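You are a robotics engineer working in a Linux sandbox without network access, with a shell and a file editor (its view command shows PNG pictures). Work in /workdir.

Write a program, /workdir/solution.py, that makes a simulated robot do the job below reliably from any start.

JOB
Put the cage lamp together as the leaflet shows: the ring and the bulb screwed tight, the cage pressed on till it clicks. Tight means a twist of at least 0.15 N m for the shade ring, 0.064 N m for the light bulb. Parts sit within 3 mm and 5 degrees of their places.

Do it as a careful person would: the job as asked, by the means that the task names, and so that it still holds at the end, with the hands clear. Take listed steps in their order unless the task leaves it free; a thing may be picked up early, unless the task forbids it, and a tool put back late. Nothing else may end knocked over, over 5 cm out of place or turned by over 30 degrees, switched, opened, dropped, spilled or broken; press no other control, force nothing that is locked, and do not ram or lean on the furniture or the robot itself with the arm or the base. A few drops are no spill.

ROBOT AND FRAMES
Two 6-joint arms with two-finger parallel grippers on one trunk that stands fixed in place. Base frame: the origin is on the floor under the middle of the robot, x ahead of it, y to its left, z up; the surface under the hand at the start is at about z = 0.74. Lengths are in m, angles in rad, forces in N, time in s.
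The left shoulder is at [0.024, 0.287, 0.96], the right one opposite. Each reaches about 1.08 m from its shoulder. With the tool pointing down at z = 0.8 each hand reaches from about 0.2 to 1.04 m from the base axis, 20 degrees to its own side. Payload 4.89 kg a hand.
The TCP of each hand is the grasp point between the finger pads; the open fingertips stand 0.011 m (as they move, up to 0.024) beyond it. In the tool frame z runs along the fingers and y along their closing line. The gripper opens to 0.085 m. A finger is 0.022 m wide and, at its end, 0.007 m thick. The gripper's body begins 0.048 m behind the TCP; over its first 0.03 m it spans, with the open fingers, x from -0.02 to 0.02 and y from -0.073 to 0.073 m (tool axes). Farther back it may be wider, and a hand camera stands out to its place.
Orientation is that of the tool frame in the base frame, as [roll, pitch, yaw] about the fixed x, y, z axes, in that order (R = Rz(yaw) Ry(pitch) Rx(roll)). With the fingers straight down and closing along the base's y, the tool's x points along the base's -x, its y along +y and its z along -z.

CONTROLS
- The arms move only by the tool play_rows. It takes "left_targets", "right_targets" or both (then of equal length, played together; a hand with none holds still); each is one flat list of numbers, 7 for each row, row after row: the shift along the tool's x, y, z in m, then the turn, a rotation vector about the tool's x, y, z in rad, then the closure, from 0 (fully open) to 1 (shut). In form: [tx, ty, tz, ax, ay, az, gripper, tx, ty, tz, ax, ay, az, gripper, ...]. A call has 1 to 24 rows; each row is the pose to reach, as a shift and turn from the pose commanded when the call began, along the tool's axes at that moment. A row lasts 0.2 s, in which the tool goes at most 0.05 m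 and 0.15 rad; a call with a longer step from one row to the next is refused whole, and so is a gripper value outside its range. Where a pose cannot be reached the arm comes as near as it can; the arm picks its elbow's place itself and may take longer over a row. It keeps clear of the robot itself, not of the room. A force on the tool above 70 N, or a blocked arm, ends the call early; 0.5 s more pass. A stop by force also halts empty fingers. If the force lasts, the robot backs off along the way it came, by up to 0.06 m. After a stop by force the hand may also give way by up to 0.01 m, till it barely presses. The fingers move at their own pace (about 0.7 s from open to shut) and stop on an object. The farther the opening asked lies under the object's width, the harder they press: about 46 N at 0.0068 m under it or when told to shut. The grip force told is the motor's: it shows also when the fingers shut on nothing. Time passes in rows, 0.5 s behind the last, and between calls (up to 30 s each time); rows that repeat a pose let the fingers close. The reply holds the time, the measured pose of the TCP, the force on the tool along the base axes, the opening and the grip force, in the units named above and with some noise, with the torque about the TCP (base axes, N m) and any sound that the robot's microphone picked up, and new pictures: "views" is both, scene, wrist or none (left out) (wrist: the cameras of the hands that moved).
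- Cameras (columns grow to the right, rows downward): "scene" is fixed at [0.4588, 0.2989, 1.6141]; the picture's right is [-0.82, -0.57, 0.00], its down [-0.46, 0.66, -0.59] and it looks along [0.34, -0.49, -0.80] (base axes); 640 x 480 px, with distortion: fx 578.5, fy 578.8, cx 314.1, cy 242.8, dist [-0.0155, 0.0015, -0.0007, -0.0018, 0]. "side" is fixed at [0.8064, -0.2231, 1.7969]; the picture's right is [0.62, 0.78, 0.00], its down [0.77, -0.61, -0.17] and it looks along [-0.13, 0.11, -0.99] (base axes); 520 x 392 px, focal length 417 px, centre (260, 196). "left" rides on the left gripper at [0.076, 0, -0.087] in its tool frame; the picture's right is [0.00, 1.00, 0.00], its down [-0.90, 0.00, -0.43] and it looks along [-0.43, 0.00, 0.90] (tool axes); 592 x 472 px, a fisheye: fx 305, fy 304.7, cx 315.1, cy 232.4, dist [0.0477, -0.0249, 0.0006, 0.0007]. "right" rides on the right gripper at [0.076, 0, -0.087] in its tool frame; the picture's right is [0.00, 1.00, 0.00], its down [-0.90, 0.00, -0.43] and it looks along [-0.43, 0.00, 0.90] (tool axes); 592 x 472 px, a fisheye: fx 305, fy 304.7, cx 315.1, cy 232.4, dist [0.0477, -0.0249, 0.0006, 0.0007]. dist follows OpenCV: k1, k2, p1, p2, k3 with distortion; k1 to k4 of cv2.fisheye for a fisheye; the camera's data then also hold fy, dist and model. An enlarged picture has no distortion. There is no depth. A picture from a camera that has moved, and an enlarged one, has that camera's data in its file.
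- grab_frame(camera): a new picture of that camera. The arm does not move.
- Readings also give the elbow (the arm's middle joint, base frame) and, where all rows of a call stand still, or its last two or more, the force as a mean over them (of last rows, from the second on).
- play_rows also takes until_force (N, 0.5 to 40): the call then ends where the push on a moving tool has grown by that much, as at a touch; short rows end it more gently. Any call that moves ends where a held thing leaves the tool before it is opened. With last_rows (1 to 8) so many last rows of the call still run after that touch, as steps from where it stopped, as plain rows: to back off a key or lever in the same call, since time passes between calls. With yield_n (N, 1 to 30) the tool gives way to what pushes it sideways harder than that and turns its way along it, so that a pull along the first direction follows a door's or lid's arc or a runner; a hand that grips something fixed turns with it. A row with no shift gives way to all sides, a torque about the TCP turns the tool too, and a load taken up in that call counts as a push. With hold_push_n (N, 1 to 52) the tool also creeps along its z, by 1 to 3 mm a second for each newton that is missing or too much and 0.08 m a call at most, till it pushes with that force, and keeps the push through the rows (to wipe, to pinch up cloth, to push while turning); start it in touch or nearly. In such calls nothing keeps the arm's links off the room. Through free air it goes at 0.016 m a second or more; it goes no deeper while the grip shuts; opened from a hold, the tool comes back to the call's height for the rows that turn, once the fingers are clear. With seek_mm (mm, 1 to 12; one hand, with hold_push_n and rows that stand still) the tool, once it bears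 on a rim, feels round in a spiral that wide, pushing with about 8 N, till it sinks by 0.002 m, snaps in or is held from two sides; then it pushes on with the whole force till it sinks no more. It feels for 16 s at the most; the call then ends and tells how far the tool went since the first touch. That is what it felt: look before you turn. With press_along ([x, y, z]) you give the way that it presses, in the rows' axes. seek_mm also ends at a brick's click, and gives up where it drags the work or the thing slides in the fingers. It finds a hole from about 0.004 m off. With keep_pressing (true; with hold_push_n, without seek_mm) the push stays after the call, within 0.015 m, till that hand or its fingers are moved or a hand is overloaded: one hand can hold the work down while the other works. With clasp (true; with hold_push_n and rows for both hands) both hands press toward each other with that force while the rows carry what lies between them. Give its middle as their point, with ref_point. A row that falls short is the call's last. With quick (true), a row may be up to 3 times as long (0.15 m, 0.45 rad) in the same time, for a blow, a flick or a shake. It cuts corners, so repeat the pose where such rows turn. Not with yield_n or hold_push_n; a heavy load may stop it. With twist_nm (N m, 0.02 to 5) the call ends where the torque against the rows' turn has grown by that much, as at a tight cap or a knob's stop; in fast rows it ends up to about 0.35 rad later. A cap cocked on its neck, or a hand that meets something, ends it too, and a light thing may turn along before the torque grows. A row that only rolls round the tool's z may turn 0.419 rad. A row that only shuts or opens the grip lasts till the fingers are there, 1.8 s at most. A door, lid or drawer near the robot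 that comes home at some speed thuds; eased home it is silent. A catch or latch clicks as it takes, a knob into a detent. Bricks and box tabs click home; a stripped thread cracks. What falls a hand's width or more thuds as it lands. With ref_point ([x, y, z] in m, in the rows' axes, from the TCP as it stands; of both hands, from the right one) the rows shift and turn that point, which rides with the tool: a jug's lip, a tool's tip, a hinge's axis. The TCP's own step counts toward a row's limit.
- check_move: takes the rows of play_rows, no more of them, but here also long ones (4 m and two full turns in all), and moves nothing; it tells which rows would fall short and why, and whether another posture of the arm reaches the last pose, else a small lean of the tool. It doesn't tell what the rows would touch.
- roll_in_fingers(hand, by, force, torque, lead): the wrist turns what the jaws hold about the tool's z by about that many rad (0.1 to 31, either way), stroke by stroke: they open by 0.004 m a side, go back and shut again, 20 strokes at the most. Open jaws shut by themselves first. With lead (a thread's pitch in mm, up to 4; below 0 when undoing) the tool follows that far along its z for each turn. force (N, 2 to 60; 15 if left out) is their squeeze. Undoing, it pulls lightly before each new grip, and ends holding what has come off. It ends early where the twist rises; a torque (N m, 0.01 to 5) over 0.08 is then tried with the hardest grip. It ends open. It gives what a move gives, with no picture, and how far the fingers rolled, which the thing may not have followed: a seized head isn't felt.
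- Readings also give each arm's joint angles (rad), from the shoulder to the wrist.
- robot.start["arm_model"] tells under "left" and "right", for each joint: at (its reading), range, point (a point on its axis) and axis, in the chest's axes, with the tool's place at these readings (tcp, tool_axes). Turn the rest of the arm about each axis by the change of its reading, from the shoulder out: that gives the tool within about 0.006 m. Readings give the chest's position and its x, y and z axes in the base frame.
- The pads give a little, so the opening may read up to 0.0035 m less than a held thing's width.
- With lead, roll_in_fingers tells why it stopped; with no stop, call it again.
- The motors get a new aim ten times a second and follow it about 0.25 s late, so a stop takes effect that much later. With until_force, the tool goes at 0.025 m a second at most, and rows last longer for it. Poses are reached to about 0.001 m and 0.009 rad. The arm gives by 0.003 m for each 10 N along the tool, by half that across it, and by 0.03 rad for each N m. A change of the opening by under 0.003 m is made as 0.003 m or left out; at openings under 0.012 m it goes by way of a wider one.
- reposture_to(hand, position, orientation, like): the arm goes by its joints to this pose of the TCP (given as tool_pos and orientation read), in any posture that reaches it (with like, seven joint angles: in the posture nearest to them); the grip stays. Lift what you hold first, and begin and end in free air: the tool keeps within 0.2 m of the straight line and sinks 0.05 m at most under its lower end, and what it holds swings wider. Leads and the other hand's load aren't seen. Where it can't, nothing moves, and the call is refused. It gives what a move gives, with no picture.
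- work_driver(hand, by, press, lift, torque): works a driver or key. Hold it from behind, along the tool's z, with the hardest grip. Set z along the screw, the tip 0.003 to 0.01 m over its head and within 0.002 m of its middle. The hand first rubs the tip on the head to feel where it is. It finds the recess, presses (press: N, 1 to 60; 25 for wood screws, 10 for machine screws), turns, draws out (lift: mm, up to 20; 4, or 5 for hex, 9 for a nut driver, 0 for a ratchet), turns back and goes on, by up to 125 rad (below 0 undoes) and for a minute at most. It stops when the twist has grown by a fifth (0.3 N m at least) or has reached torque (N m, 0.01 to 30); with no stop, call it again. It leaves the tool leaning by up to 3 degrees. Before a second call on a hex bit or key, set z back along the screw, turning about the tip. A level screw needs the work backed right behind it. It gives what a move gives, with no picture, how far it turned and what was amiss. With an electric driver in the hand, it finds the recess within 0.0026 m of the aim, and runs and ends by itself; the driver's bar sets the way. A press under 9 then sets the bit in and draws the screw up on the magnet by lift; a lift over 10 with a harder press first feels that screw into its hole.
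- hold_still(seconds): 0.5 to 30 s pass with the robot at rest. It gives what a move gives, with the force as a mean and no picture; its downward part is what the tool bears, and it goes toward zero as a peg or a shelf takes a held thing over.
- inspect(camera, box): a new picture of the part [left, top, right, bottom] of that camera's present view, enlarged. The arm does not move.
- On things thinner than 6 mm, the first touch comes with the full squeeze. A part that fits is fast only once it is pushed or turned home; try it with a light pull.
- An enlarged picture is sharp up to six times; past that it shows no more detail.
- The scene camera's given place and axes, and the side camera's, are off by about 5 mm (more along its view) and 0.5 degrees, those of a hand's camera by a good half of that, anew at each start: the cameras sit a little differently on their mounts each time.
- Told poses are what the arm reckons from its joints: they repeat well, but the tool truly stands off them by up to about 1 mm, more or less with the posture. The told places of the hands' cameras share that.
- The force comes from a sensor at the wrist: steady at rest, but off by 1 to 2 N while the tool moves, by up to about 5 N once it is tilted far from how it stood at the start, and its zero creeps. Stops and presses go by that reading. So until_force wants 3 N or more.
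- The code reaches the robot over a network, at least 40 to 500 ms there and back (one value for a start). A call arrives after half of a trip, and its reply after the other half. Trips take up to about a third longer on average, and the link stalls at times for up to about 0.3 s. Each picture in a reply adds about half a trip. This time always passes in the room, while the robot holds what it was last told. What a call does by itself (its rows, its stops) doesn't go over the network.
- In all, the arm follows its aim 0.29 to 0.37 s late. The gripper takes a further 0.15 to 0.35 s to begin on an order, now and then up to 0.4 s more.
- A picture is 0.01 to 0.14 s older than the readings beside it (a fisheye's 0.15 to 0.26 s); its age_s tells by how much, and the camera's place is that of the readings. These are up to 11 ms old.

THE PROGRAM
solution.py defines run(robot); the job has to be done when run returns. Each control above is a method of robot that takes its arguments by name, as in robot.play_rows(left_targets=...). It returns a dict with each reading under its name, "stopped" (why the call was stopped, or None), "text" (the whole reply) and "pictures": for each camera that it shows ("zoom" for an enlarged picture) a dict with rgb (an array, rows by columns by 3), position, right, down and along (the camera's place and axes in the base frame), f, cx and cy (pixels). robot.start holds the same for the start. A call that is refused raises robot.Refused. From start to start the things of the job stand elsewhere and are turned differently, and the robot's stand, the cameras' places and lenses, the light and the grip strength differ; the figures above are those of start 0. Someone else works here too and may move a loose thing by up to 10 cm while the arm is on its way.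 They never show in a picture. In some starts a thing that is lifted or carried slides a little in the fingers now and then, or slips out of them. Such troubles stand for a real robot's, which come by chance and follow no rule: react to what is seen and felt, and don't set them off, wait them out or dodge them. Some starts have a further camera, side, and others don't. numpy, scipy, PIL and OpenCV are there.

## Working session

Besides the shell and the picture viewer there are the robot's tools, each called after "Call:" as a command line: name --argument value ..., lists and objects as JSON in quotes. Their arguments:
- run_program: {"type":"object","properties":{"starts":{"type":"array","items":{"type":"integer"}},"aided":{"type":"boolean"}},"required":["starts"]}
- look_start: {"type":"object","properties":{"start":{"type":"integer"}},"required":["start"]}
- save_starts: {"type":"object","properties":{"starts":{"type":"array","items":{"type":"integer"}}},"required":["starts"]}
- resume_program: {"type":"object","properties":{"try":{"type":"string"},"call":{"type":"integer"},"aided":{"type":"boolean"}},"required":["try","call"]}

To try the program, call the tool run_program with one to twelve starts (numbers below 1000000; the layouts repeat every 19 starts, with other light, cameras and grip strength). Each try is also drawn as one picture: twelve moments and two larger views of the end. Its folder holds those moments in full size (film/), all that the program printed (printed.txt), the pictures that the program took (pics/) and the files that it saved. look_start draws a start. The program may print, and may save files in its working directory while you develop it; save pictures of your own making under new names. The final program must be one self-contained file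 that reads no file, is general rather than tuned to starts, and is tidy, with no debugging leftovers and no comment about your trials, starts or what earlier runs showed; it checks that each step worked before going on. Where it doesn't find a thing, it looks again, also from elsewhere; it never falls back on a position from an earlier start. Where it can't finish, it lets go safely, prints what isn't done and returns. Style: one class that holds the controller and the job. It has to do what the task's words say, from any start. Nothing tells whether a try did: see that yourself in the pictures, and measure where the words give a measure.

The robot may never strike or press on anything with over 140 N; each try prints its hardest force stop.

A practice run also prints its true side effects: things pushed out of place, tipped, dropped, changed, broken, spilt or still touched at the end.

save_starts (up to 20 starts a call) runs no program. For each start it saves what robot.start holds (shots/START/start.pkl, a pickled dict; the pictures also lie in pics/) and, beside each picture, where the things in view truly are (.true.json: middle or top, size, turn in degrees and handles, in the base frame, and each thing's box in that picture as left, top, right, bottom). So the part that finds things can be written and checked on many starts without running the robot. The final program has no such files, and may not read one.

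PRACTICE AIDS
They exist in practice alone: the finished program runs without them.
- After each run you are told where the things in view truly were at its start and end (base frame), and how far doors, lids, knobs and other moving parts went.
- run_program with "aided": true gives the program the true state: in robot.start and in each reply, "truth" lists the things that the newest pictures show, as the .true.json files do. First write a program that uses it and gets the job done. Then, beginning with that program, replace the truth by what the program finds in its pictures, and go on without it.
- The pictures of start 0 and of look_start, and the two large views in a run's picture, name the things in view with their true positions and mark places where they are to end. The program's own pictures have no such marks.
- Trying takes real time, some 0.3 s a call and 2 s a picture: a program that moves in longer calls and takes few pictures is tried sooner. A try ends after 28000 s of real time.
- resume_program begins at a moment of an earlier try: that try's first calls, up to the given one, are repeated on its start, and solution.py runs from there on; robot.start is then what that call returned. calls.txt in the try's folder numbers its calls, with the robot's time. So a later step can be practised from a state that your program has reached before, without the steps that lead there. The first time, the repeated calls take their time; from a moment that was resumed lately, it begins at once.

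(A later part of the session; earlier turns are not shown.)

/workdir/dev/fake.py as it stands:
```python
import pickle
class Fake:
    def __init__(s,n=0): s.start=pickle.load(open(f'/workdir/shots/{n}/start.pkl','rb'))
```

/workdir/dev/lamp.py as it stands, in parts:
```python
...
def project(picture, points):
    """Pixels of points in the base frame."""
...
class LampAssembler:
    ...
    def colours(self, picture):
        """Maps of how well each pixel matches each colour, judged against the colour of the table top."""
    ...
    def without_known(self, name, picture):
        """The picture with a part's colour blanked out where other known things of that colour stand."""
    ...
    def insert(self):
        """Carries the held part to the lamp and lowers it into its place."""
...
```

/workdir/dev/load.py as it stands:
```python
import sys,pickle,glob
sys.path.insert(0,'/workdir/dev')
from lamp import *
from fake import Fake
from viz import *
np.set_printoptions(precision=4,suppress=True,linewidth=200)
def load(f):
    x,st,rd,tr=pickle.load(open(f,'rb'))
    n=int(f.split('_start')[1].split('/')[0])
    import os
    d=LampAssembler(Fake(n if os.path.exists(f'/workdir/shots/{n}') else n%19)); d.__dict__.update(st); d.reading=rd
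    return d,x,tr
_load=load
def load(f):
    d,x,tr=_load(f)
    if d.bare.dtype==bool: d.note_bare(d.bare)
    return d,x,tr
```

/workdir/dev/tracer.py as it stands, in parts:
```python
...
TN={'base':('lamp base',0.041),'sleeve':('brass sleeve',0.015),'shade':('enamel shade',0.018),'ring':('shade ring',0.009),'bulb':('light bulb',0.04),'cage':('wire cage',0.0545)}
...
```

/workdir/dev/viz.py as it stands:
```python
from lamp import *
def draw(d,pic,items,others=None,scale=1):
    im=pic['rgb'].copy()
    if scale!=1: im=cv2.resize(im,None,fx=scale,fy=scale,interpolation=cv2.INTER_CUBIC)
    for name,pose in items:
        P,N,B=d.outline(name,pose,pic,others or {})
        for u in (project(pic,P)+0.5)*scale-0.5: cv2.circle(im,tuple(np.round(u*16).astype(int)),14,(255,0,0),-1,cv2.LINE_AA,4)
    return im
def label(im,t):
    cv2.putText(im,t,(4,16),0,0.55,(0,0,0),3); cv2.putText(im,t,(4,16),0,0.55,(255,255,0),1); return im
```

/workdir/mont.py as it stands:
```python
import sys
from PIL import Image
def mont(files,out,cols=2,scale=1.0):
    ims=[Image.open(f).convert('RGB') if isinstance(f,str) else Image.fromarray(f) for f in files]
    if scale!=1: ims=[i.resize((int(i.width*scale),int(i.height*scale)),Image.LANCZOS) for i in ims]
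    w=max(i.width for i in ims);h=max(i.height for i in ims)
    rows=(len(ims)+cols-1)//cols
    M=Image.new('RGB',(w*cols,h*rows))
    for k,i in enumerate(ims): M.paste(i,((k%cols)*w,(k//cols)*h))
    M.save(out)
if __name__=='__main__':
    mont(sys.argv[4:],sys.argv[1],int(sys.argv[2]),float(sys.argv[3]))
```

Call:
run_program --starts '[27,48,2,4,9,12]' --aided true

```text
start 27: the program ran to its end; ended at 732 s after 387 calls; force stops 0; side effects: none; picture: runs/022_start27/film.png
truly, at the start (base frame, m): lamp base middle [0.809, -0.097, 0.781], turned -67.0 degrees; brass sleeve middle [0.705, 0.186, 0.761], turned -83.0 degrees; enamel shade middle [0.851, 0.179, 0.764], turned -177.0 degrees; shade ring middle [0.654, -0.385, 0.754], turned -153.0 degrees; light bulb middle [0.8, -0.341, 0.786], turned 10.0 degrees; wire cage middle [0.902, -0.317, 0.776], turned -25.0 degrees; shade board middle [0.794, 0.197, 0.743], turned -83.0 degrees; bulb board middle [0.8, -0.341, 0.752], turned -80.0 degrees
truly, at the end (base frame, m): lamp base middle [0.743, -0.054, 0.781], turned -73.0 degrees; brass sleeve middle [0.743, -0.054, 0.779], turned 101.0 degrees; enamel shade middle [0.744, -0.054, 0.812], turned 18.0 degrees; shade ring middle [0.732, -0.1, 0.817], turned -165.0 degrees; light bulb middle [0.8, -0.341, 0.786], turned 10.0 degrees; wire cage middle [0.902, -0.317, 0.776], turned -25.0 degrees; bulb board middle [0.8, -0.341, 0.752], turned -80.0 degrees; shade board middle [0.794, 0.196, 0.743], turned -83.0 degrees
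Trouble: the sleeve has slipped from the fingers.
Trouble: the sleeve has slipped from the fingers.
Trouble: the shade has slipped from the fingers.
Trouble: the ring has slipped from the fingers.
Trouble: no grip reaches the ring.
Trouble: the ring isn't in sight.
Trouble: the ring isn't in sight.
Trouble: the ring isn't in sight.
Trouble: the ring has moved.
Trouble: the ring has moved.
Not done: screwing on the ring, screwing in the bulb, pressing on the cage.

start 48: the program ran to its end; ended at 719 s after 367 calls; force stops 0; side effects: none; picture: runs/022_start48/film.png
truly, at the start (base frame, m): lamp base middle [0.777, 0.061, 0.781], turned 78.0 degrees; brass sleeve middle [0.691, 0.278, 0.761], turned -63.0 degrees; enamel shade middle [0.818, 0.269, 0.764], turned -101.0 degrees; shade ring middle [0.667, -0.269, 0.755], turned -64.0 degrees; light bulb middle [0.853, -0.28, 0.761], turned 4.0 degrees; wire cage middle [0.896, -0.179, 0.776], turned -145.0 degrees; bulb board middle [0.78, -0.22, 0.752], turned -90.0 degrees; shade board middle [0.774, 0.278, 0.743], turned -101.0 degrees
truly, at the end (base frame, m): lamp base middle [0.741, 0.035, 0.781], turned 78.0 degrees; brass sleeve middle [0.74, 0.036, 0.779], turned -57.0 degrees; enamel shade middle [0.742, 0.035, 0.812], turned 79.0 degrees; shade ring middle [0.734, 0.0, 0.826], turned -61.0 degrees; light bulb middle [0.853, -0.28, 0.761], turned 4.0 degrees; wire cage middle [0.896, -0.179, 0.776], turned -145.0 degrees; shade board middle [0.774, 0.278, 0.743], turned -101.0 degrees; bulb board middle [0.78, -0.22, 0.752], turned -90.0 degrees
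Trouble: the sleeve has slipped from the fingers.
Trouble: the shade has slipped from the fingers.
Trouble: the ring has slipped from the fingers.
Trouble: the ring isn't in sight.
Trouble: the ring isn't in sight.
Trouble: the ring isn't in sight.
Trouble: the ring has moved.
Trouble: the ring has moved.
Trouble: the ring has moved.
Not done: screwing on the ring, screwing in the bulb, pressing on the cage.

start 2: the program ran to its end; ended at 3025 s after 1601 calls; force stops 1, the hardest at 70 N; side effects: none; picture: runs/022_start2/film.png
truly, at the start (base frame, m): lamp base middle [0.841, 0.118, 0.781], turned 7.0 degrees; brass sleeve middle [0.735, 0.3, 0.761], turned -90.0 degrees; enamel shade middle [0.905, 0.333, 0.764], turned 61.0 degrees; shade ring middle [0.724, -0.215, 0.755], turned -18.0 degrees; light bulb middle [0.711, -0.356, 0.76], turned -177.0 degrees; wire cage middle [0.953, -0.226, 0.778], turned -161.0 degrees; bulb board middle [0.82, -0.221, 0.752], turned -76.0 degrees; shade board middle [0.825, 0.3, 0.743], turned -90.0 degrees
truly, at the end (base frame, m): lamp base middle [0.726, 0.056, 0.781], turned -47.0 degrees; brass sleeve middle [0.726, 0.056, 0.779], turned 89.0 degrees; enamel shade middle [0.727, 0.055, 0.812], turned 86.0 degrees; shade ring middle [0.727, 0.056, 0.806], turned -11.0 degrees; light bulb middle [0.711, -0.356, 0.76], turned -177.0 degrees; wire cage middle [0.953, -0.226, 0.778], turned -161.0 degrees; shade board middle [0.825, 0.3, 0.743], turned -90.0 degrees; bulb board middle [0.82, -0.221, 0.752], turned -76.0 degrees
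Trouble: the sleeve has slipped from the fingers.
Trouble: the shade has slipped from the fingers.
Trouble: the ring has slipped from the fingers.
Trouble: the ring sits askew.
Trouble: the ring isn't in sight.
Trouble: the ring isn't in sight.
Trouble: the ring has moved.
Trouble: the ring isn't in sight.
Trouble: the ring isn't in sight.
Not done: screwing on the ring, screwing in the bulb, pressing on the cage.

start 4: the program ran to its end; ended at 1160 s after 553 calls; force stops 0; side effects: none; picture: runs/022_start4/film.png
truly, at the start (base frame, m): lamp base middle [0.777, -0.03, 0.781], turned -17.0 degrees; brass sleeve middle [0.697, 0.274, 0.761], turned -101.0 degrees; enamel shade middle [0.83, 0.25, 0.764], turned -101.0 degrees; shade ring middle [0.668, -0.328, 0.755], turned 97.0 degrees; light bulb middle [0.7, -0.241, 0.766], turned 80.0 degrees; wire cage middle [0.901, -0.328, 0.774], turned 161.0 degrees; bulb board middle [0.78, -0.27, 0.752], turned -90.0 degrees; shade board middle [0.786, 0.258, 0.743], turned -101.0 degrees
truly, at the end (base frame, m): lamp base middle [0.755, -0.019, 0.781], turned -17.0 degrees; brass sleeve middle [0.755, -0.019, 0.779], turned -103.0 degrees; enamel shade middle [0.755, -0.02, 0.812], turned 94.0 degrees; shade ring middle [0.755, -0.019, 0.806], turned 3.0 degrees; light bulb middle [0.768, -0.058, 0.824], turned -134.0 degrees; wire cage middle [0.901, -0.328, 0.774], turned 161.0 degrees; bulb board middle [0.78, -0.27, 0.752], turned -90.0 degrees; shade board middle [0.786, 0.258, 0.743], turned -101.0 degrees
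Trouble: the sleeve has slipped from the fingers.
Trouble: the sleeve is no longer where it was.
Trouble: the shade has slipped from the fingers.
Trouble: the ring has slipped from the fingers.
Trouble: the bulb has slipped from the fingers.
Trouble: the bulb has moved.
Trouble: the bulb isn't in sight.
Trouble: the bulb isn't in sight.
Trouble: the bulb isn't in sight.
Trouble: the bulb isn't in sight.
Trouble: the bulb isn't in sight.
Not done: screwing in the bulb, pressing on the cage.

start 9: the program ran to its end; ended at 1593 s after 801 calls; force stops 0; side effects: cl cage on the floor; picture: runs/022_start9/film.png
truly, at the start (base frame, m): lamp base middle [0.862, 0.079, 0.781], turned 30.0 degrees; brass sleeve middle [0.735, 0.3, 0.761], turned -90.0 degrees; enamel shade middle [0.893, 0.297, 0.764], turned 126.0 degrees; shade ring middle [0.727, -0.268, 0.755], turned -61.0 degrees; light bulb middle [0.845, -0.348, 0.76], turned -79.0 degrees; wire cage middle [0.936, -0.175, 0.776], turned -154.0 degrees; bulb board middle [0.83, -0.22, 0.752], turned -90.0 degrees
truly, at the end (base frame, m): lamp base middle [0.761, 0.018, 0.781], turned 30.0 degrees; brass sleeve middle [0.76, 0.018, 0.779], turned -97.0 degrees; enamel shade middle [0.761, 0.017, 0.812], turned -40.0 degrees; shade ring middle [0.761, 0.018, 0.806], turned -54.0 degrees; light bulb middle [0.761, 0.018, 0.838], turned -29.0 degrees; wire cage middle [0.676, -0.061, 0.054], turned 17.0 degrees; shade board middle [0.825, 0.3, 0.743], turned -90.0 degrees; bulb board middle [0.83, -0.22, 0.752], turned -90.0 degrees
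Trouble: the sleeve has slipped from the fingers.
Trouble: the shade has slipped from the fingers.
Trouble: the ring has slipped from the fingers.
Trouble: the bulb has slipped from the fingers.
Trouble: the cage has slipped from the fingers.
Trouble: the cage isn't in sight.
Trouble: the cage isn't in sight.
Trouble: the cage isn't in sight.
Trouble: the cage isn't in sight.
Trouble: the cage isn't in sight.
Trouble: the cage isn't in sight.
Not done: pressing on the cage.

start 12: the program ran to its end; ended at 1315 s after 673 calls; force stops 0; side effects: none; picture: runs/022_start12/film.png
truly, at the start (base frame, m): lamp base middle [0.876, 0.088, 0.781], turned 111.0 degrees; brass sleeve middle [0.738, 0.363, 0.761], turned -92.0 degrees; enamel shade middle [0.902, 0.326, 0.764], turned 70.0 degrees; shade ring middle [0.747, -0.143, 0.755], turned 77.0 degrees; light bulb middle [0.838, -0.23, 0.762], turned 162.0 degrees; wire cage middle [0.933, -0.156, 0.8], turned 6.0 degrees; shade board middle [0.828, 0.359, 0.743], turned -92.0 degrees; bulb board middle [0.834, -0.166, 0.752], turned -84.0 degrees
truly, at the end (base frame, m): lamp base middle [0.737, 0.033, 0.781], turned 111.0 degrees; brass sleeve middle [0.737, 0.033, 0.779], turned -95.0 degrees; enamel shade middle [0.737, 0.034, 0.812], turned -129.0 degrees; shade ring middle [0.737, 0.033, 0.806], turned 59.0 degrees; light bulb middle [0.737, 0.033, 0.838], turned -149.0 degrees; wire cage middle [0.737, 0.033, 0.852], turned -16.0 degrees; shade board middle [0.828, 0.359, 0.743], turned -92.0 degrees
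Trouble: the sleeve has slipped from the fingers.
Trouble: the shade has slipped from the fingers.
Trouble: the lamp is no longer where it was.
Trouble: the ring has slipped from the fingers.
Trouble: the bulb has slipped from the fingers.
Trouble: the cage has slipped from the fingers.
The lamp is put together.
```

```bash
cd /workdir; for d in runs/022_*; do echo == $d; grep DROP $d/trace.txt | sed "s/'name.*'centre'//; s/'size.*'tilt'/tilt/" | cut -c1-110; done; for s in 27 48; do echo == $s; awk '/DROP ring/{f=1} f' runs/022_start$s/trace.txt | grep -E "ring" | cut -c1-170 | head -34; done
```

```text
== runs/022_start12
 146.8 #83   DROP sleeve 0.44 {: [0.734, 0.24, 0.755], tilt: 0, 'foot_top_z': [0.74, 0.77]}
 257.7 #150   DROP shade 0.86 {: [0.813, 0.139, 0.759], tilt: 0, 'foot_top_z': [0.74, 0.778]}
 467.1 #268    DROP ring 0.39 {: [0.744, -0.102, 0.753], tilt: 8, 'foot_top_z': [0.739, 0.766]}
 827.6 #428    DROP bulb 0.54 {: [0.812, -0.134, 0.766], tilt: 78, 'foot_top_z': [0.729, 0.803]}
1171.4 #592    DROP cage 0.87 {: [0.772, 0.001, 0.882], tilt: 15, 'foot_top_z': [0.82, 0.944]}
== runs/022_start2
 177.3 #83   DROP sleeve 0.60 {: [0.73, 0.171, 0.755], tilt: 0, 'foot_top_z': [0.74, 0.77]}
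 317.8 #151   DROP shade 0.58 {: [0.841, 0.184, 0.762], tilt: 5, 'foot_top_z': [0.736, 0.788]}
 472.1 #223    DROP ring 0.61 {: [0.698, -0.173, 0.752], tilt: 173, 'foot_top_z': [0.739, 0.766]}
== runs/022_start27
 195.2 #112   DROP sleeve 0.76 {: [0.713, 0.09, 0.76], tilt: 168, 'foot_top_z': [0.74, 0.78]}
 306.5 #180   DROP shade 0.50 {: [0.846, 0.048, 0.758], tilt: 0, 'foot_top_z': [0.74, 0.777]}
 429.9 #252    DROP ring 0.87 {: [0.732, -0.1, 0.817], tilt: 26, 'foot_top_z': [0.792, 0.841]}
== runs/022_start4
 142.8 #82   DROP sleeve 0.71 {: [0.708, 0.064, 0.755], tilt: 0, 'foot_top_z': [0.74, 0.77]}
 304.9 #173   DROP shade 0.54 {: [0.825, 0.131, 0.762], tilt: 5, 'foot_top_z': [0.734, 0.79]}
 434.1 #249    DROP ring 0.89 {: [0.74, -0.066, 0.822], tilt: 42, 'foot_top_z': [0.79, 0.853]}
 775.4 #408    DROP bulb 0.87 {: [0.768, -0.058, 0.824], tilt: 78, 'foot_top_z': [0.791, 0.857]}
== runs/022_start48
 141.2 #83   DROP sleeve 0.38 {: [0.703, 0.218, 0.761], tilt: 0, 'foot_top_z': [0.746, 0.776]}
 251.3 #150   DROP shade 0.77 {: [0.806, 0.128, 0.763], tilt: 7, 'foot_top_z': [0.732, 0.794]}
 379.3 #226    DROP ring 0.94 {: [0.734, 0.0, 0.826], tilt: 15, 'foot_top_z': [0.807, 0.844]}
== runs/022_start9
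 147.9 #83   DROP sleeve 0.55 {: [0.733, 0.131, 0.765], tilt: 90, 'foot_top_z': [0.732, 0.797]}
 305.9 #175   DROP shade 0.56 {: [0.865, 0.175, 0.762], tilt: 5, 'foot_top_z': [0.735, 0.789]}
 435.3 #247    DROP ring 0.50 {: [0.736, -0.147, 0.753], tilt: 8, 'foot_top_z': [0.738, 0.767]}
 775.0 #410    DROP bulb 0.53 {: [0.922, -0.059, 0.76], tilt: 78, 'foot_top_z': [0.719, 0.8]}
1126.4 #575    DROP cage 0.86 {: [0.676, -0.061, 0.054], tilt: 0, 'foot_top_z': [0.0, 0.109]}
== 27
 429.9 #252    DROP ring 0.87 {'name': 'shade ring', 'centre': [0.732, -0.1, 0.817], 'size': [0.054, 0.054, 0.018], 'yaw': -165.0, 'tilt': 26, 'foot_top_z': [0.792, 0.841
 431.5 #253     !! check_hold the ring has slipped from the fingers
 431.5 #253    !! put_on the ring has slipped from the fingers
 431.5 #253   !! screw the ring has slipped from the fingers
 444.3 #261    recognise ring 0.00/0.42/5 (array([ 1.017, -0.052,  0.887]), 'err [280.8  41.   73.2] tilt 69.3/26')
 458.8 #263  screw ring
 458.8 #263   put_on ring
 458.8 #263    locate ring
 468.3 #270      recognise ring 0.00/0.38/5 (array([1.03 , 0.023, 0.871]), 'err [304.  123.4  60.6] tilt 40.0/26')
 468.3 #270      recognise ring 0.00/0.44/4 (array([1.034, 0.029, 0.871]), 'err [308.3 128.6  60. ] tilt 45.9/26')
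 490.2 #278      recognise ring 0.00/0.45/5 (array([1.036, 0.03 , 0.871]), 'err [310.5 129.4  59.7] tilt 47.2/26')
 490.2 #278    pick ring
 490.2 #278      grip ring None 0.2s
 490.2 #278     !! pick no grip reaches the ring
 490.2 #278    !! put_on no grip reaches the ring
 490.2 #278   !! screw no grip reaches the ring
 505.3 #286    recognise ring 0.52/0.48/6 (array([ 0.747, -0.172,  0.744]), 'err [ 14.6 -71.9 -63.8] tilt 0.4/26')
 518.4 #288  screw ring
 518.4 #288   put_on ring
 518.4 #288    locate ring
 526.7 #295      recognise ring 0.00/0.01/5 None
 526.7 #295      recognise ring 0.00/0.70/4 (array([ 0.976, -0.011,  0.756]), 'err [249.9  88.  -54. ] tilt 40.6/26')
 526.7 #295     !! locate the ring isn't in sight
 526.7 #295    !! put_on the ring isn't in sight
 526.7 #295   !! screw the ring isn't in sight
 541.1 #303    recognise ring 0.00/0.39/4 (array([ 1.029, -0.006,  0.867]), 'err [292.6 101.7  51.7] tilt 79.2/26')
 553.8 #305  screw ring
 553.8 #305   put_on ring
 553.8 #305    locate ring
 563.7 #312      recognise ring 0.00/0.26/6 None
 563.7 #312      recognise ring 0.00/0.28/5 None
 563.7 #312     !! locate the ring isn't in sight
 563.7 #312    !! put_on the ring isn't in sight
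 563.7 #312   !! screw the ring isn't in sight
== 48
 379.3 #226    DROP ring 0.94 {'name': 'shade ring', 'centre': [0.734, 0.0, 0.826], 'size': [0.054, 0.054, 0.018], 'yaw': -61.0, 'tilt': 15, 'foot_top_z': [0.807, 0.844]}
 381.0 #227     !! check_hold the ring has slipped from the fingers
 381.0 #227    !! put_on the ring has slipped from the fingers
 381.0 #227   !! screw the ring has slipped from the fingers
 394.6 #235    recognise ring 0.66/0.44/6 (array([1.007, 0.017, 0.865]), 'err [277.5  15.3  46.1] tilt 33.1/15')
 409.4 #237  screw ring
 409.4 #237   put_on ring
 409.4 #237    locate ring
 419.2 #244      recognise ring 0.00/0.41/6 (array([1.015, 0.072, 0.89 ]), 'err [286.8  72.1  70.5] tilt 43.6/15')
 419.2 #244      recognise ring 0.00/0.31/5 None
 419.2 #244     !! locate the ring isn't in sight
 419.2 #244    !! put_on the ring isn't in sight
 419.2 #244   !! screw the ring isn't in sight
 439.3 #252    recognise ring 0.77/0.44/6 (array([1.019, 0.004, 0.864]), 'err [283.   12.   41.4] tilt 64.1/15')
 453.7 #254  screw ring
 453.7 #254   put_on ring
 453.7 #254    locate ring
 463.7 #261      recognise ring 0.00/0.42/6 (array([1.019, 0.066, 0.889]), 'err [291.4  66.2  69.4] tilt 47.6/15')
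 463.7 #261      recognise ring 0.00/0.21/5 None
 463.7 #261     !! locate the ring isn't in sight
 463.7 #261    !! put_on the ring isn't in sight
 463.7 #261   !! screw the ring isn't in sight
 483.0 #269    recognise ring 0.71/0.45/6 (array([ 1.013, -0.008,  0.892]), 'err [275.1 -15.   69. ] tilt 71.1/15')
 496.6 #271  screw ring
 496.6 #271   put_on ring
 496.6 #271    locate ring
 506.4 #278      recognise ring 0.00/0.28/5 None
 506.4 #278      recognise ring 0.00/0.29/4 None
 506.4 #278     !! locate the ring isn't in sight
 506.4 #278    !! put_on the ring isn't in sight
 506.4 #278   !! screw the ring isn't in sight
 524.4 #286    recognise ring 0.69/0.47/6 (array([ 1.013, -0.007,  0.893]), 'err [275.2 -14.6  70.3] tilt 70.5/15')
 538.2 #288  screw ring
 538.2 #288   put_on ring
```

```bash
cd /workdir; awk '/DROP ring/{f=1} f' runs/022_start2/trace.txt | grep -v -E "recognise (bulb|cage|holder|shade)| twist" | cut -c1-210 | awk 'NR<32 || /!!|70|force on the tool [^c]/' | head -60; echo; awk '/DROP bulb/{f=1} f' runs/022_start4/trace.txt | grep -E "bulb" | cut -c1-170 | head -22
```

```text
 472.1 #223    DROP ring 0.61 {'name': 'shade ring', 'centre': [0.698, -0.173, 0.752], 'size': [0.054, 0.054, 0.018], 'yaw': -28.0, 'tilt': 173, 'foot_top_z': [0.739, 0.766]}
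 472.1 #223    check_hold
 474.7 #224     !! check_hold the ring has slipped from the fingers
 474.7 #224    !! put_on the ring has slipped from the fingers
 474.7 #224   !! screw the ring has slipped from the fingers
 474.7 #224  free_hand
 478.7 #226  survey
 490.8 #232    recognise ring 0.99/0.84/5 (array([ 0.698, -0.169,  0.743]), 'err [-0.8  2.3 -0.6] tilt 12.4/173')
 508.7 #234  screw ring
 508.7 #234   put_on ring
 508.7 #234    locate ring
 519.1 #241      recognise ring 0.99/0.60/5 (array([ 0.698, -0.174,  0.743]), 'err [-0.1 -0.1  0.4] tilt 6.9/173')
 519.1 #241    pick ring
 519.1 #241      grip ring ('right', 'cost 0.00', 'direct', True, 'w', 0.0536, 0.072, 'z', array([ 0.04, -0.11, -0.99]), 'x', array([-1.  , -0.01, -0.04]), 'lean 0.00') 0.2s
 533.1 #245      refit ring 0.64 d [-0.3 -0.1 -0.1] 0.3 err [-0.5 -0.3  0.2] tilt 7.2/173
 537.1 #247      refit ring 0.58 d [ 0.1 -0.2 -0.5] 0.2 err [-0.4 -0.4 -0.3] tilt 7.4/173
 548.7 #252      hold 0.0536 [-0.8, -0.1, -0.3]
 551.0 #254      refit ring 0.47 d [ 0.3 -1.1 -1. ] 0.6 err [ 0.7 -0.6 -1.2] tilt 7.5/173
 551.0 #254    insert
 559.0 #258      refit ring 0.55 d [ 0.  -0.   0.4] 0.3 err [-0.1 -0.4 -1.2] tilt 0.2/178
 559.0 #259      lamp 0.70 d [ 0.  -0.5 -0.4] err [ 0.  -0.5 -0.4] tilt 0.0/0
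 562.3 #261      refit ring 0.54 d [ 0.2 -0.4 -0.1] 0.1 err [ 0.7 -0.3 -1.2] tilt 0.3/179
 562.3 #262      lamp 0.73 d [ 0.3 -0.1 -0.3] err [ 0.3 -0.6 -0.7] tilt 0.0/0
 575.9 #267    check_seat ring
 575.9 #268      refit ring 0.71 d [-0.1  0.2 -1.5] 0.2 err [ 0.2 -0.4  0. ] tilt 0.2/180
 580.4 #271    lamp 0.64 d [-0.1 -0.1 -0.2] err [ 0.3 -0.7 -0.9] tilt 0.0/0
 580.4 #271   check_seat ring
 580.4 #272     refit ring 0.68 d [-0.2  0.2 -0.3] 0.5 err [ 0.1 -0.5 -0.5] tilt 0.5/180
 597.8 #279    hold 0.0531 [0.4, 0.1, -0.8]
 601.2 #281     stop: ['stopped in row 3 (right hand): the torque grew by the amount asked; the commanded pose is now the measured one'] [0.7322, 0.0526, 0.8234] [-0.7, -0.5, 0.2] -0.01 0.0531 None
 637.0 #302     stop: ['stopped in row 2 (right hand): the torque grew by the amount asked; the commanded pose is now the measured one'] [0.7327, 0.0529, 0.8236] [-0.5, -0.2, 1.1] -0.01 0.0531 None
1270.7 #654     stop: ['stopped in row 2 (right hand): the torque grew by the amount asked; the commanded pose is now the measured one'] [0.7337, 0.0569, 0.8191] [-0.7, 1.0, 1.4] -0.02 0.0536 None
1365.0 #709     stop: ['stopped in row 2 (right hand): the torque grew by the amount asked; the commanded pose is now the measured one'] [0.7405, 0.0573, 0.8188] [-1.0, -0.2, 0.9] -0.01 0.0536 None
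1470.8 #772     stop: ['stopped in row 2 (right hand): the torque grew by the amount asked; the commanded pose is now the measured one'] [0.742, 0.054, 0.8186] [-1.3, 1.4, -0.8] 0.01 0.0536 None
1701.1 #904     stop: ['stopped in row 2 (right hand): the torque grew by the amount asked; the commanded pose is now the measured one'] [0.7373, 0.0606, 0.8187] [-1.4, 1.6, 0.7] -0.02 0.0536 None
1921.1 #1035     stop: ['stops so far: 1, the hardest at 70 N', 'stopped in row 3 (right hand): the force on the tool passed its limit at 70 N (the readings are from after the'] [0.7479, 0.0515, 0.8176] [-1.6, 
1922.5 #1036     stop: ['stops so far: 1, the hardest at 70 N', 'stopped in row 3 (right hand): the torque grew by the amount asked; the commanded pose is now the measured one'] [0.7478, 0.0511, 0.8176] [-1.9, 
1957.9 #1057     stop: ['stops so far: 1, the hardest at 70 N', 'stopped in row 2 (right hand): the torque grew by the amount asked; the commanded pose is now the measured one'] [0.7458, 0.0501, 0.8178] [-2.4, 
2016.3 #1088     stop: ['stops so far: 1, the hardest at 70 N', 'stopped in row 2 (right hand): the torque grew by the amount asked; the commanded pose is now the measured one'] [0.7307, 0.0537, 0.8174] [-0.9, 
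2051.7 #1109     stop: ['stops so far: 1, the hardest at 70 N', 'stopped in row 2 (right hand): the torque grew by the amount asked; the commanded pose is now the measured one'] [0.7312, 0.0563, 0.8176] [-1.0, 
2054.6 #1111     stop: ['stops so far: 1, the hardest at 70 N', 'stopped in row 2 (right hand): the torque grew by the amount asked; the commanded pose is now the measured one'] [0.7317, 0.0568, 0.8174] [-1.0, 
2089.8 #1132     stop: ['stops so far: 1, the hardest at 70 N', 'stopped in row 2 (right hand): the torque grew by the amount asked; the commanded pose is now the measured one'] [0.7331, 0.0586, 0.8176] [-1.1, 
2125.0 #1153     stop: ['stops so far: 1, the hardest at 70 N', 'stopped in row 2 (right hand): the torque grew by the amount asked; the commanded pose is now the measured one'] [0.7349, 0.0601, 0.8176] [-1.9, 
2160.6 #1174     stop: ['stops so far: 1, the hardest at 70 N', 'stopped in row 2 (right hand): the torque grew by the amount asked; the commanded pose is now the measured one'] [0.7377, 0.0608, 0.8176] [-1.0, 
2195.9 #1195     stop: ['stops so far: 1, the hardest at 70 N', 'stopped in row 2 (right hand): the torque grew by the amount asked; the commanded pose is now the measured one'] [0.7408, 0.0603, 0.8177] [-0.5, 
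2230.0 #1215     stop: ['stops so far: 1, the hardest at 70 N', 'stopped in row 2 (right hand): the torque grew by the amount asked; the commanded pose is now the measured one'] [0.7432, 0.059, 0.8176] [-0.4, 1
2265.2 #1236     stop: ['stops so far: 1, the hardest at 70 N', 'stopped in row 2 (right hand): the torque grew by the amount asked; the commanded pose is now the measured one'] [0.7454, 0.0573, 0.8177] [-0.9, 
2300.4 #1257     stop: ['stops so far: 1, the hardest at 70 N', 'stopped in row 2 (right hand): the torque grew by the amount asked; the commanded pose is now the measured one'] [0.7471, 0.0554, 0.8176] [-1.2, 
2335.9 #1278     stop: ['stops so far: 1, the hardest at 70 N', 'stopped in row 2 (right hand): the torque grew by the amount asked; the commanded pose is now the measured one'] [0.7477, 0.0535, 0.8177] [-2.1, 
2371.3 #1299     stop: ['stops so far: 1, the hardest at 70 N', 'stopped in row 2 (right hand): the torque grew by the amount asked; the commanded pose is now the measured one'] [0.7475, 0.052, 0.8176] [-0.6, 0
2406.6 #1320     stop: ['stops so far: 1, the hardest at 70 N', 'stopped in row 2 (right hand): the torque grew by the amount asked; the commanded pose is now the measured one'] [0.7464, 0.0513, 0.8176] [-2.0, 
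2442.3 #1341     stop: ['stops so far: 1, the hardest at 70 N', 'stopped in row 3 (right hand): the torque grew by the amount asked; the commanded pose is now the measured one'] [0.7453, 0.0517, 0.8176] [-1.2, 
2497.7 #1371     stop: ['stops so far: 1, the hardest at 70 N', 'stopped in row 2 (right hand): the torque grew by the amount asked; the commanded pose is now the measured one'] [0.7298, 0.0539, 0.8177] [-0.5, 
2539.3 #1393     stop: ['stops so far: 1, the hardest at 70 N', 'stopped in row 2 (right hand): the torque grew by the amount asked; the commanded pose is now the measured one'] [0.7323, 0.0525, 0.8181] [-1.2, 
2575.0 #1414     stop: ['stops so far: 1, the hardest at 70 N', 'stopped in row 2 (right hand): the torque grew by the amount asked; the commanded pose is now the measured one'] [0.7343, 0.0499, 0.8179] [-1.5, 
2610.3 #1435     stop: ['stops so far: 1, the hardest at 70 N', 'stopped in row 2 (right hand): the torque grew by the amount asked; the commanded pose is now the measured one'] [0.7355, 0.0477, 0.818] [-1.9, 1
2645.6 #1456     stop: ['stops so far: 1, the hardest at 70 N', 'stopped in row 2 (right hand): the torque grew by the amount asked; the commanded pose is now the measured one'] [0.7369, 0.0446, 0.8182] [-1.5, 
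2680.8 #1477     stop: ['stops so far: 1, the hardest at 70 N', 'stopped in row 2 (right hand): the torque grew by the amount asked; the commanded pose is now the measured one'] [0.7367, 0.0439, 0.8184] [-1.7, 
2708.0 #1492   check_seat ring
2708.0 #1493     refit ring 0.62 d [-4.3  3.7  6.7] 0.6 err [-0.1 -0.  -0.6] tilt 0.6/180

 775.4 #408    DROP bulb 0.87 {'name': 'light bulb', 'centre': [0.768, -0.058, 0.824], 'size': [0.046, 0.046, 0.08], 'yaw': -134.0, 'tilt': 78, 'foot_top_z': [0.791, 0.85
 777.2 #409     !! check_hold the bulb has slipped from the fingers
 777.2 #409    !! put_on the bulb has slipped from the fingers
 777.2 #409   !! screw the bulb has slipped from the fingers
 790.2 #417    recognise bulb 1.37/0.94/9 (array([ 0.777, -0.038,  0.747]), 'err [ 19.2  19.5 -38. ] tilt 14.3/78')
 808.0 #419  screw bulb
 808.0 #419   put_on bulb
 808.0 #419    locate bulb
 817.5 #426      recognise bulb 1.34/0.40/8 (array([ 0.803, -0.034,  0.778]), 'err [ 21.9   9.9 -11.3] tilt 28.6/78')
 817.5 #426      recognise bulb 1.34/0.41/8 (array([ 0.815, -0.032,  0.782]), 'err [ 25.8  10.2 -12.3] tilt 41.7/78')
 834.5 #433      recognise bulb 1.30/0.41/8 (array([ 0.798, -0.031,  0.778]), 'err [ 20.2  10.6 -11.3] tilt 28.4/78')
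 834.5 #433    pick bulb
 834.5 #433      grip bulb ('right', 'cost 1.12', 'direct', True, 'w', 0.046, 0.064, 'z', array([ 0.38, -0.01, -0.92]), 'x', array([-0.23,  0.97, -0.11]), 'lean 0.45') 1.
 850.2 #437      refit bulb 0.43 d [  4.5 -12.6  -4. ] 14.1 err [ 22.    7.2 -13.1] tilt 21.0/78
 850.2 #437     !! pick the bulb has moved
 850.2 #437    !! put_on the bulb has moved
 850.2 #437   !! screw the bulb has moved
 863.5 #445    recognise bulb 1.33/0.96/9 (array([ 0.778, -0.038,  0.747]), 'err [ 20.1  19.8 -38.8] tilt 14.5/78')
 880.9 #447  screw bulb
 880.9 #447   put_on bulb
 880.9 #447    locate bulb
 890.4 #454      recognise bulb 1.34/0.57/8 (array([ 0.841, -0.027,  0.75 ]), 'err [ 42.8   8.  -62.9] tilt 73.9/78')
```

```bash
cd /workdir; awk '$1>597 && $1<612 || $1>628 && $1<642 || $1>700 && $1<740' runs/022_start2/trace.txt | cut -c1-150 | awk 'NR<16 || NR%3==0' | head -50; grep -n -E " hold |check_seat" runs/022_start2/trace.txt | sed -n 8,24p; echo; awk '/screw ring/{f=1} /screw bulb/{exit} f' runs/021_start40/trace.txt | grep -E "twist|stop|hold" | cut -c1-150 | head -30; sed -n 278,284p runs/022_start2/calls.txt
```

```text
 597.8 #279    hold 0.0531 [0.4, 0.1, -0.8]
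 601.2 #281     stop: ['stopped in row 3 (right hand): the torque grew by the amount asked; the commanded pose is now the measured one'] [0.7322, 0.05
 602.9 #282    twist 0.12 j7 -2.75 z 0.8237 [-3.2, -2.5, 14.8]
 602.9 #282    twist 0.12 j7 -2.75 z 0.8237 [-3.2, -2.5, 14.8]
 604.6 #283    twist 0.08 j7 -2.72 z 0.8236 [-2.9, -1.2, 11.2]
 604.6 #283    twist 0.08 j7 -2.72 z 0.8236 [-2.9, -1.2, 11.2]
 606.4 #284    twist 0.08 j7 -2.71 z 0.8236 [-3.2, -1.3, 10.9]
 606.4 #284    twist 0.08 j7 -2.71 z 0.8236 [-3.2, -1.3, 10.9]
 608.1 #285    twist 0.03 j7 -2.68 z 0.8236 [-0.4, 1.9, 10.3]
 608.1 #285    twist 0.03 j7 -2.68 z 0.8236 [-0.4, 1.9, 10.3]
 609.8 #286    twist 0.1 j7 -2.67 z 0.8236 [-0.9, -1.1, 12.5]
 609.8 #286    twist 0.1 j7 -2.67 z 0.8236 [-0.9, -1.1, 12.5]
 611.5 #287    twist 0.1 j7 -2.64 z 0.8236 [-4.1, -1.8, 12.9]
 611.5 #287    twist 0.1 j7 -2.64 z 0.8236 [-4.1, -1.8, 12.9]
 628.7 #297    twist 0.11 j7 -2.44 z 0.8236 [-3.6, -1.9, 12.5]
 630.4 #298    twist 0.13 j7 -2.43 z 0.8236 [-3.4, -2.0, 12.3]
 633.9 #300    twist 0.08 j7 -2.38 z 0.8236 [-0.8, -1.1, 12.6]
 635.6 #301    twist 0.08 j7 -2.37 z 0.8236 [-3.2, -1.4, 12.5]
 638.7 #303    twist 0.13 j7 -2.34 z 0.8235 [-3.5, -2.2, 14.8]
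 701.1 #337    twist 0.09 j7 0.49 z 0.8219 [-3.2, -2.6, 13.3]
 702.8 #338    twist 0.08 j7 0.51 z 0.8219 [-3.3, -2.0, 13.5]
 706.3 #340    twist 0.09 j7 0.55 z 0.8219 [-3.0, -1.8, 13.0]
 708.0 #341    twist 0.09 j7 0.57 z 0.8219 [-3.2, -1.4, 13.1]
 711.4 #343    twist 0.14 j7 0.61 z 0.8219 [-3.0, -1.9, 13.0]
 713.1 #344    twist 0.1 j7 0.63 z 0.8219 [-3.0, -2.0, 11.5]
116: 460.5 #216      hold 0.0536 [-0.6, 0.3, -0.3]
140: 548.7 #252      hold 0.0536 [-0.8, -0.1, -0.3]
147: 575.9 #267    check_seat ring
150: 580.4 #271   check_seat ring
153: 597.8 #279    hold 0.0531 [0.4, 0.1, -0.8]
278: 736.8 #353    hold 0.0539 [-0.4, -0.7, 1.9]
427: 896.8 #439    hold 0.0539 [-1.3, 3.1, -0.7]
773:1222.8 #626    hold 0.0536 [-1.2, 4.7, 0.0]
1175:1596.7 #842    hold 0.0539 [-0.5, 5.6, 2.4]
1632:2013.0 #1086    hold 0.0528 [0.2, 5.4, 3.0]
2168:2494.3 #1369    hold 0.0528 [-1.3, 8.3, 6.5]
2400:2708.0 #1492   check_seat ring
2402:2708.0 #1493    !! check_seat the ring sits askew

 274.5 #146      hold 0.0536 [-0.2, 0.4, -0.1]
 293.9 #159       stop: ['stopped in row 13 (right hand): the force on the tool changed by as much as was asked; the commanded pose now '] [0.732, 0.0
 306.6 #168    twist 0.04 j7 -2.80 z 0.883 [0.3, 0.4, -0.2]
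 317.2 #173    hold 0.054 [3.3, -1.0, 0.2]
 343.6 #180    twist 0.01 j7 -2.80 z 0.8256 [0.2, 0.3, 0.3]
 352.1 #185    hold 0.0531 [-1.0, -2.5, 0.0]
 365.0 #188     stop: ['stopped in row 3 (right hand): the torque grew by the amount asked; the commanded pose is now the measured one'] [0.732, 0.051
 366.6 #189    twist 0.03 j7 -0.58 z 0.8297 [-2.9, -2.1, 15.0]
 366.6 #189    twist 0.03 j7 -0.58 z 0.8297 [-2.9, -2.1, 15.0]
 383.7 #194    twist 0.01 j7 -2.80 z 0.8237 [0.7, -0.3, -0.3]
 392.1 #199    hold 0.054 [0.2, -0.7, 2.1]
 420.9 #206    twist 0.01 j7 -2.79 z 0.8215 [0.6, 0.3, -0.4]
 429.5 #211    hold 0.0527 [0.2, -0.1, -0.6]
 436.1 #213     stop: ['stopped in row 14 (right hand): the torque grew by the amount asked; the commanded pose is now the measured on'] [0.732, 0.051
 437.7 #214    twist 0.03 j7 -1.64 z 0.8242 [-3.1, -2.0, 15.1]
 437.7 #214    twist 0.03 j7 -1.64 z 0.8242 [-3.1, -2.0, 15.1]
 443.1 #215     stop: ['stopped in row 20 (right hand): the torque grew by the amount asked; the commanded pose is now the measured on'] [0.7325, 0.05
 444.6 #216    twist 0.19 j7 0.20 z 0.823 [-3.0, 0.6, 13.0]
 444.6 #216    twist 0.19 j7 0.20 z 0.823 [-3.0, 0.6, 13.0]
 446.1 #217    twist 0.05 j7 0.23 z 0.8229 [-1.8, -0.9, 10.7]
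 446.1 #217    twist 0.05 j7 0.23 z 0.8229 [-1.8, -0.9, 10.7]
 447.7 #218    twist 0.25 j7 0.24 z 0.8227 [-1.8, -2.8, 12.1]
 447.7 #218    twist 0.25 j7 0.24 z 0.8227 [-1.8, -2.8, 12.1]
 449.3 #219    twist 0.34 j7 0.26 z 0.8227 [-3.4, -1.0, 12.8]
278 596.1 s play_rows
279 597.8 s play_rows
280 599.9 s play_rows
281 601.2 s play_rows
282 602.9 s play_rows
283 604.6 s play_rows
284 606.4 s play_rows
```

```bash
cd /workdir; cat > /tmp/e.py <<'E'
import sys; sys.path.insert(0,'/workdir/dev'); sys.path.insert(0,'/workdir')
from load import *
from tracer import TN
from mont import mont
ims=[]
for f in sorted(glob.glob('runs/022_start2/0[45]*rec_ring.pkl'))+sorted(glob.glob('runs/022_start27/0[12]*rec_sleeve.pkl'))+sorted(glob.glob('runs/022_start9/0[12]*rec_sleeve.pkl')):
    d,(name,a,k),tr=load(f)
    if len(a)<2: continue
    T=tr[TN[name][0]]; print(f,T['tilt'],len(a[1]))
    for p in a[1][:2]:
        im=p['rgb']; H,W=im.shape[:2]
        ims.append(label(cv2.resize(np.clip(im[H//2-170:H//2+170,W//2-170:W//2+170]*1.3,0,255).astype(np.uint8),(300,300)),str(T['tilt'])))
mont(ims[:12],'v/a.png',4)
E
python /tmp/e.py
```

```text
runs/022_start2/0433_rec_ring.pkl 0 2
runs/022_start2/0519_rec_ring.pkl 173 2
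runs/022_start27/0166_rec_sleeve.pkl 0 2
runs/022_start27/0232_rec_sleeve.pkl 168 2
runs/022_start9/0185_rec_sleeve.pkl 90 2
runs/022_start9/0229_rec_sleeve.pkl 179 2
```

View /workdir/v/a.png

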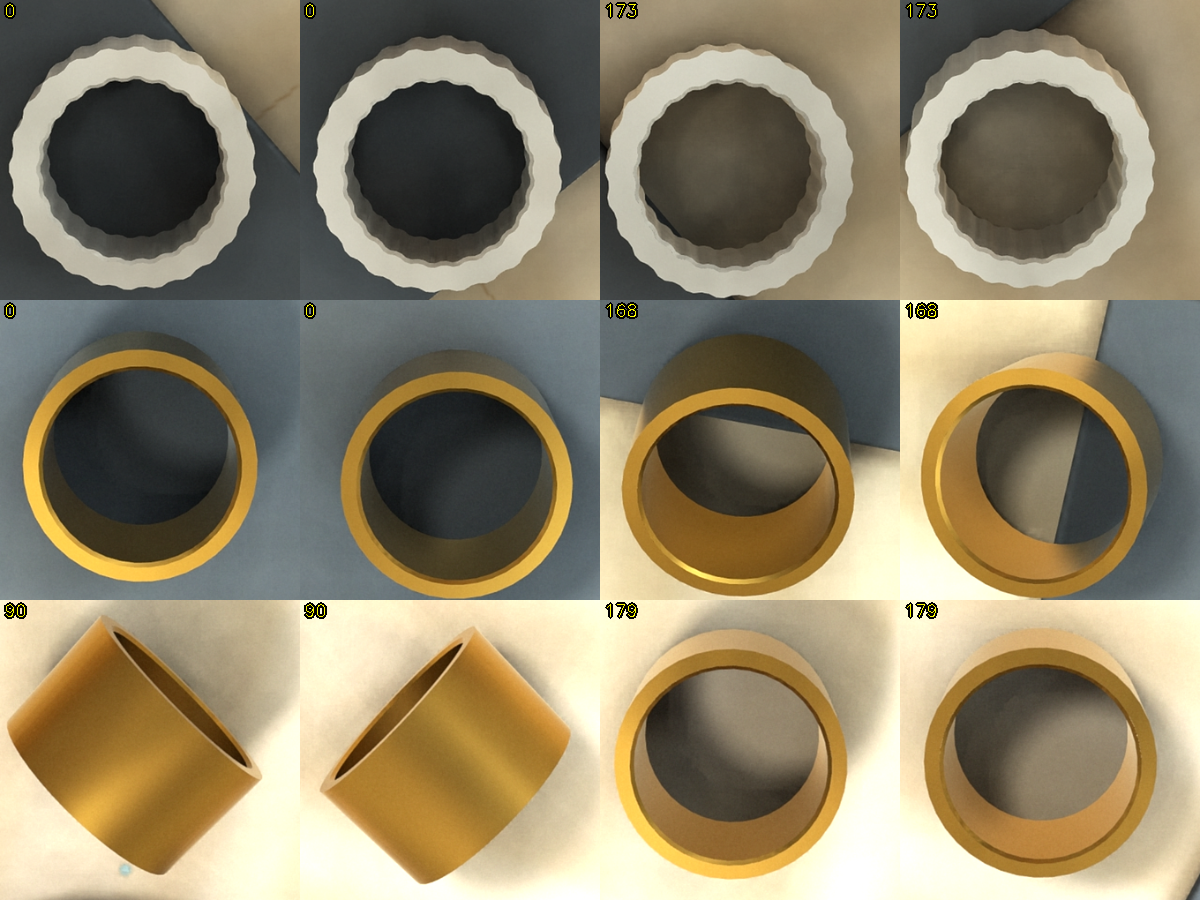

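```bash
cd /workdir; cat > /tmp/e.py <<'E'
import sys; sys.path.insert(0,'/workdir/dev'); sys.path.insert(0,'/workdir')
from load import *
from tracer import TN
from mont import mont
ims=[]
for f in ['runs/022_start27/0444_rec_ring.pkl','runs/022_start48/0394_rec_ring.pkl','runs/022_start4/0790_rec_bulb.pkl','runs/022_start4/0817_rec_bulb.pkl']:
    d,(name,a,k),tr=load(f); T=tr[TN[name][0]]
    for p in a[0]:
        u=project(p,np.array(T['centre'])).astype(int); 
        c=lambda im: cv2.resize(cv2.getRectSubPix(im,(120,120),tuple(map(float,u))),None,fx=2,fy=2,interpolation=cv2.INTER_CUBIC)
        ims+= [c(p['rgb']),c(np.dstack([d.colours(p)['white']*255,d.without_known(name,p)['colours']['white']*255,d.colours(p)['green']*120]).astype(np.uint8))]
mont(ims,'v/a.png',4)
E
python /tmp/e.py
```

```text
(no output)
```

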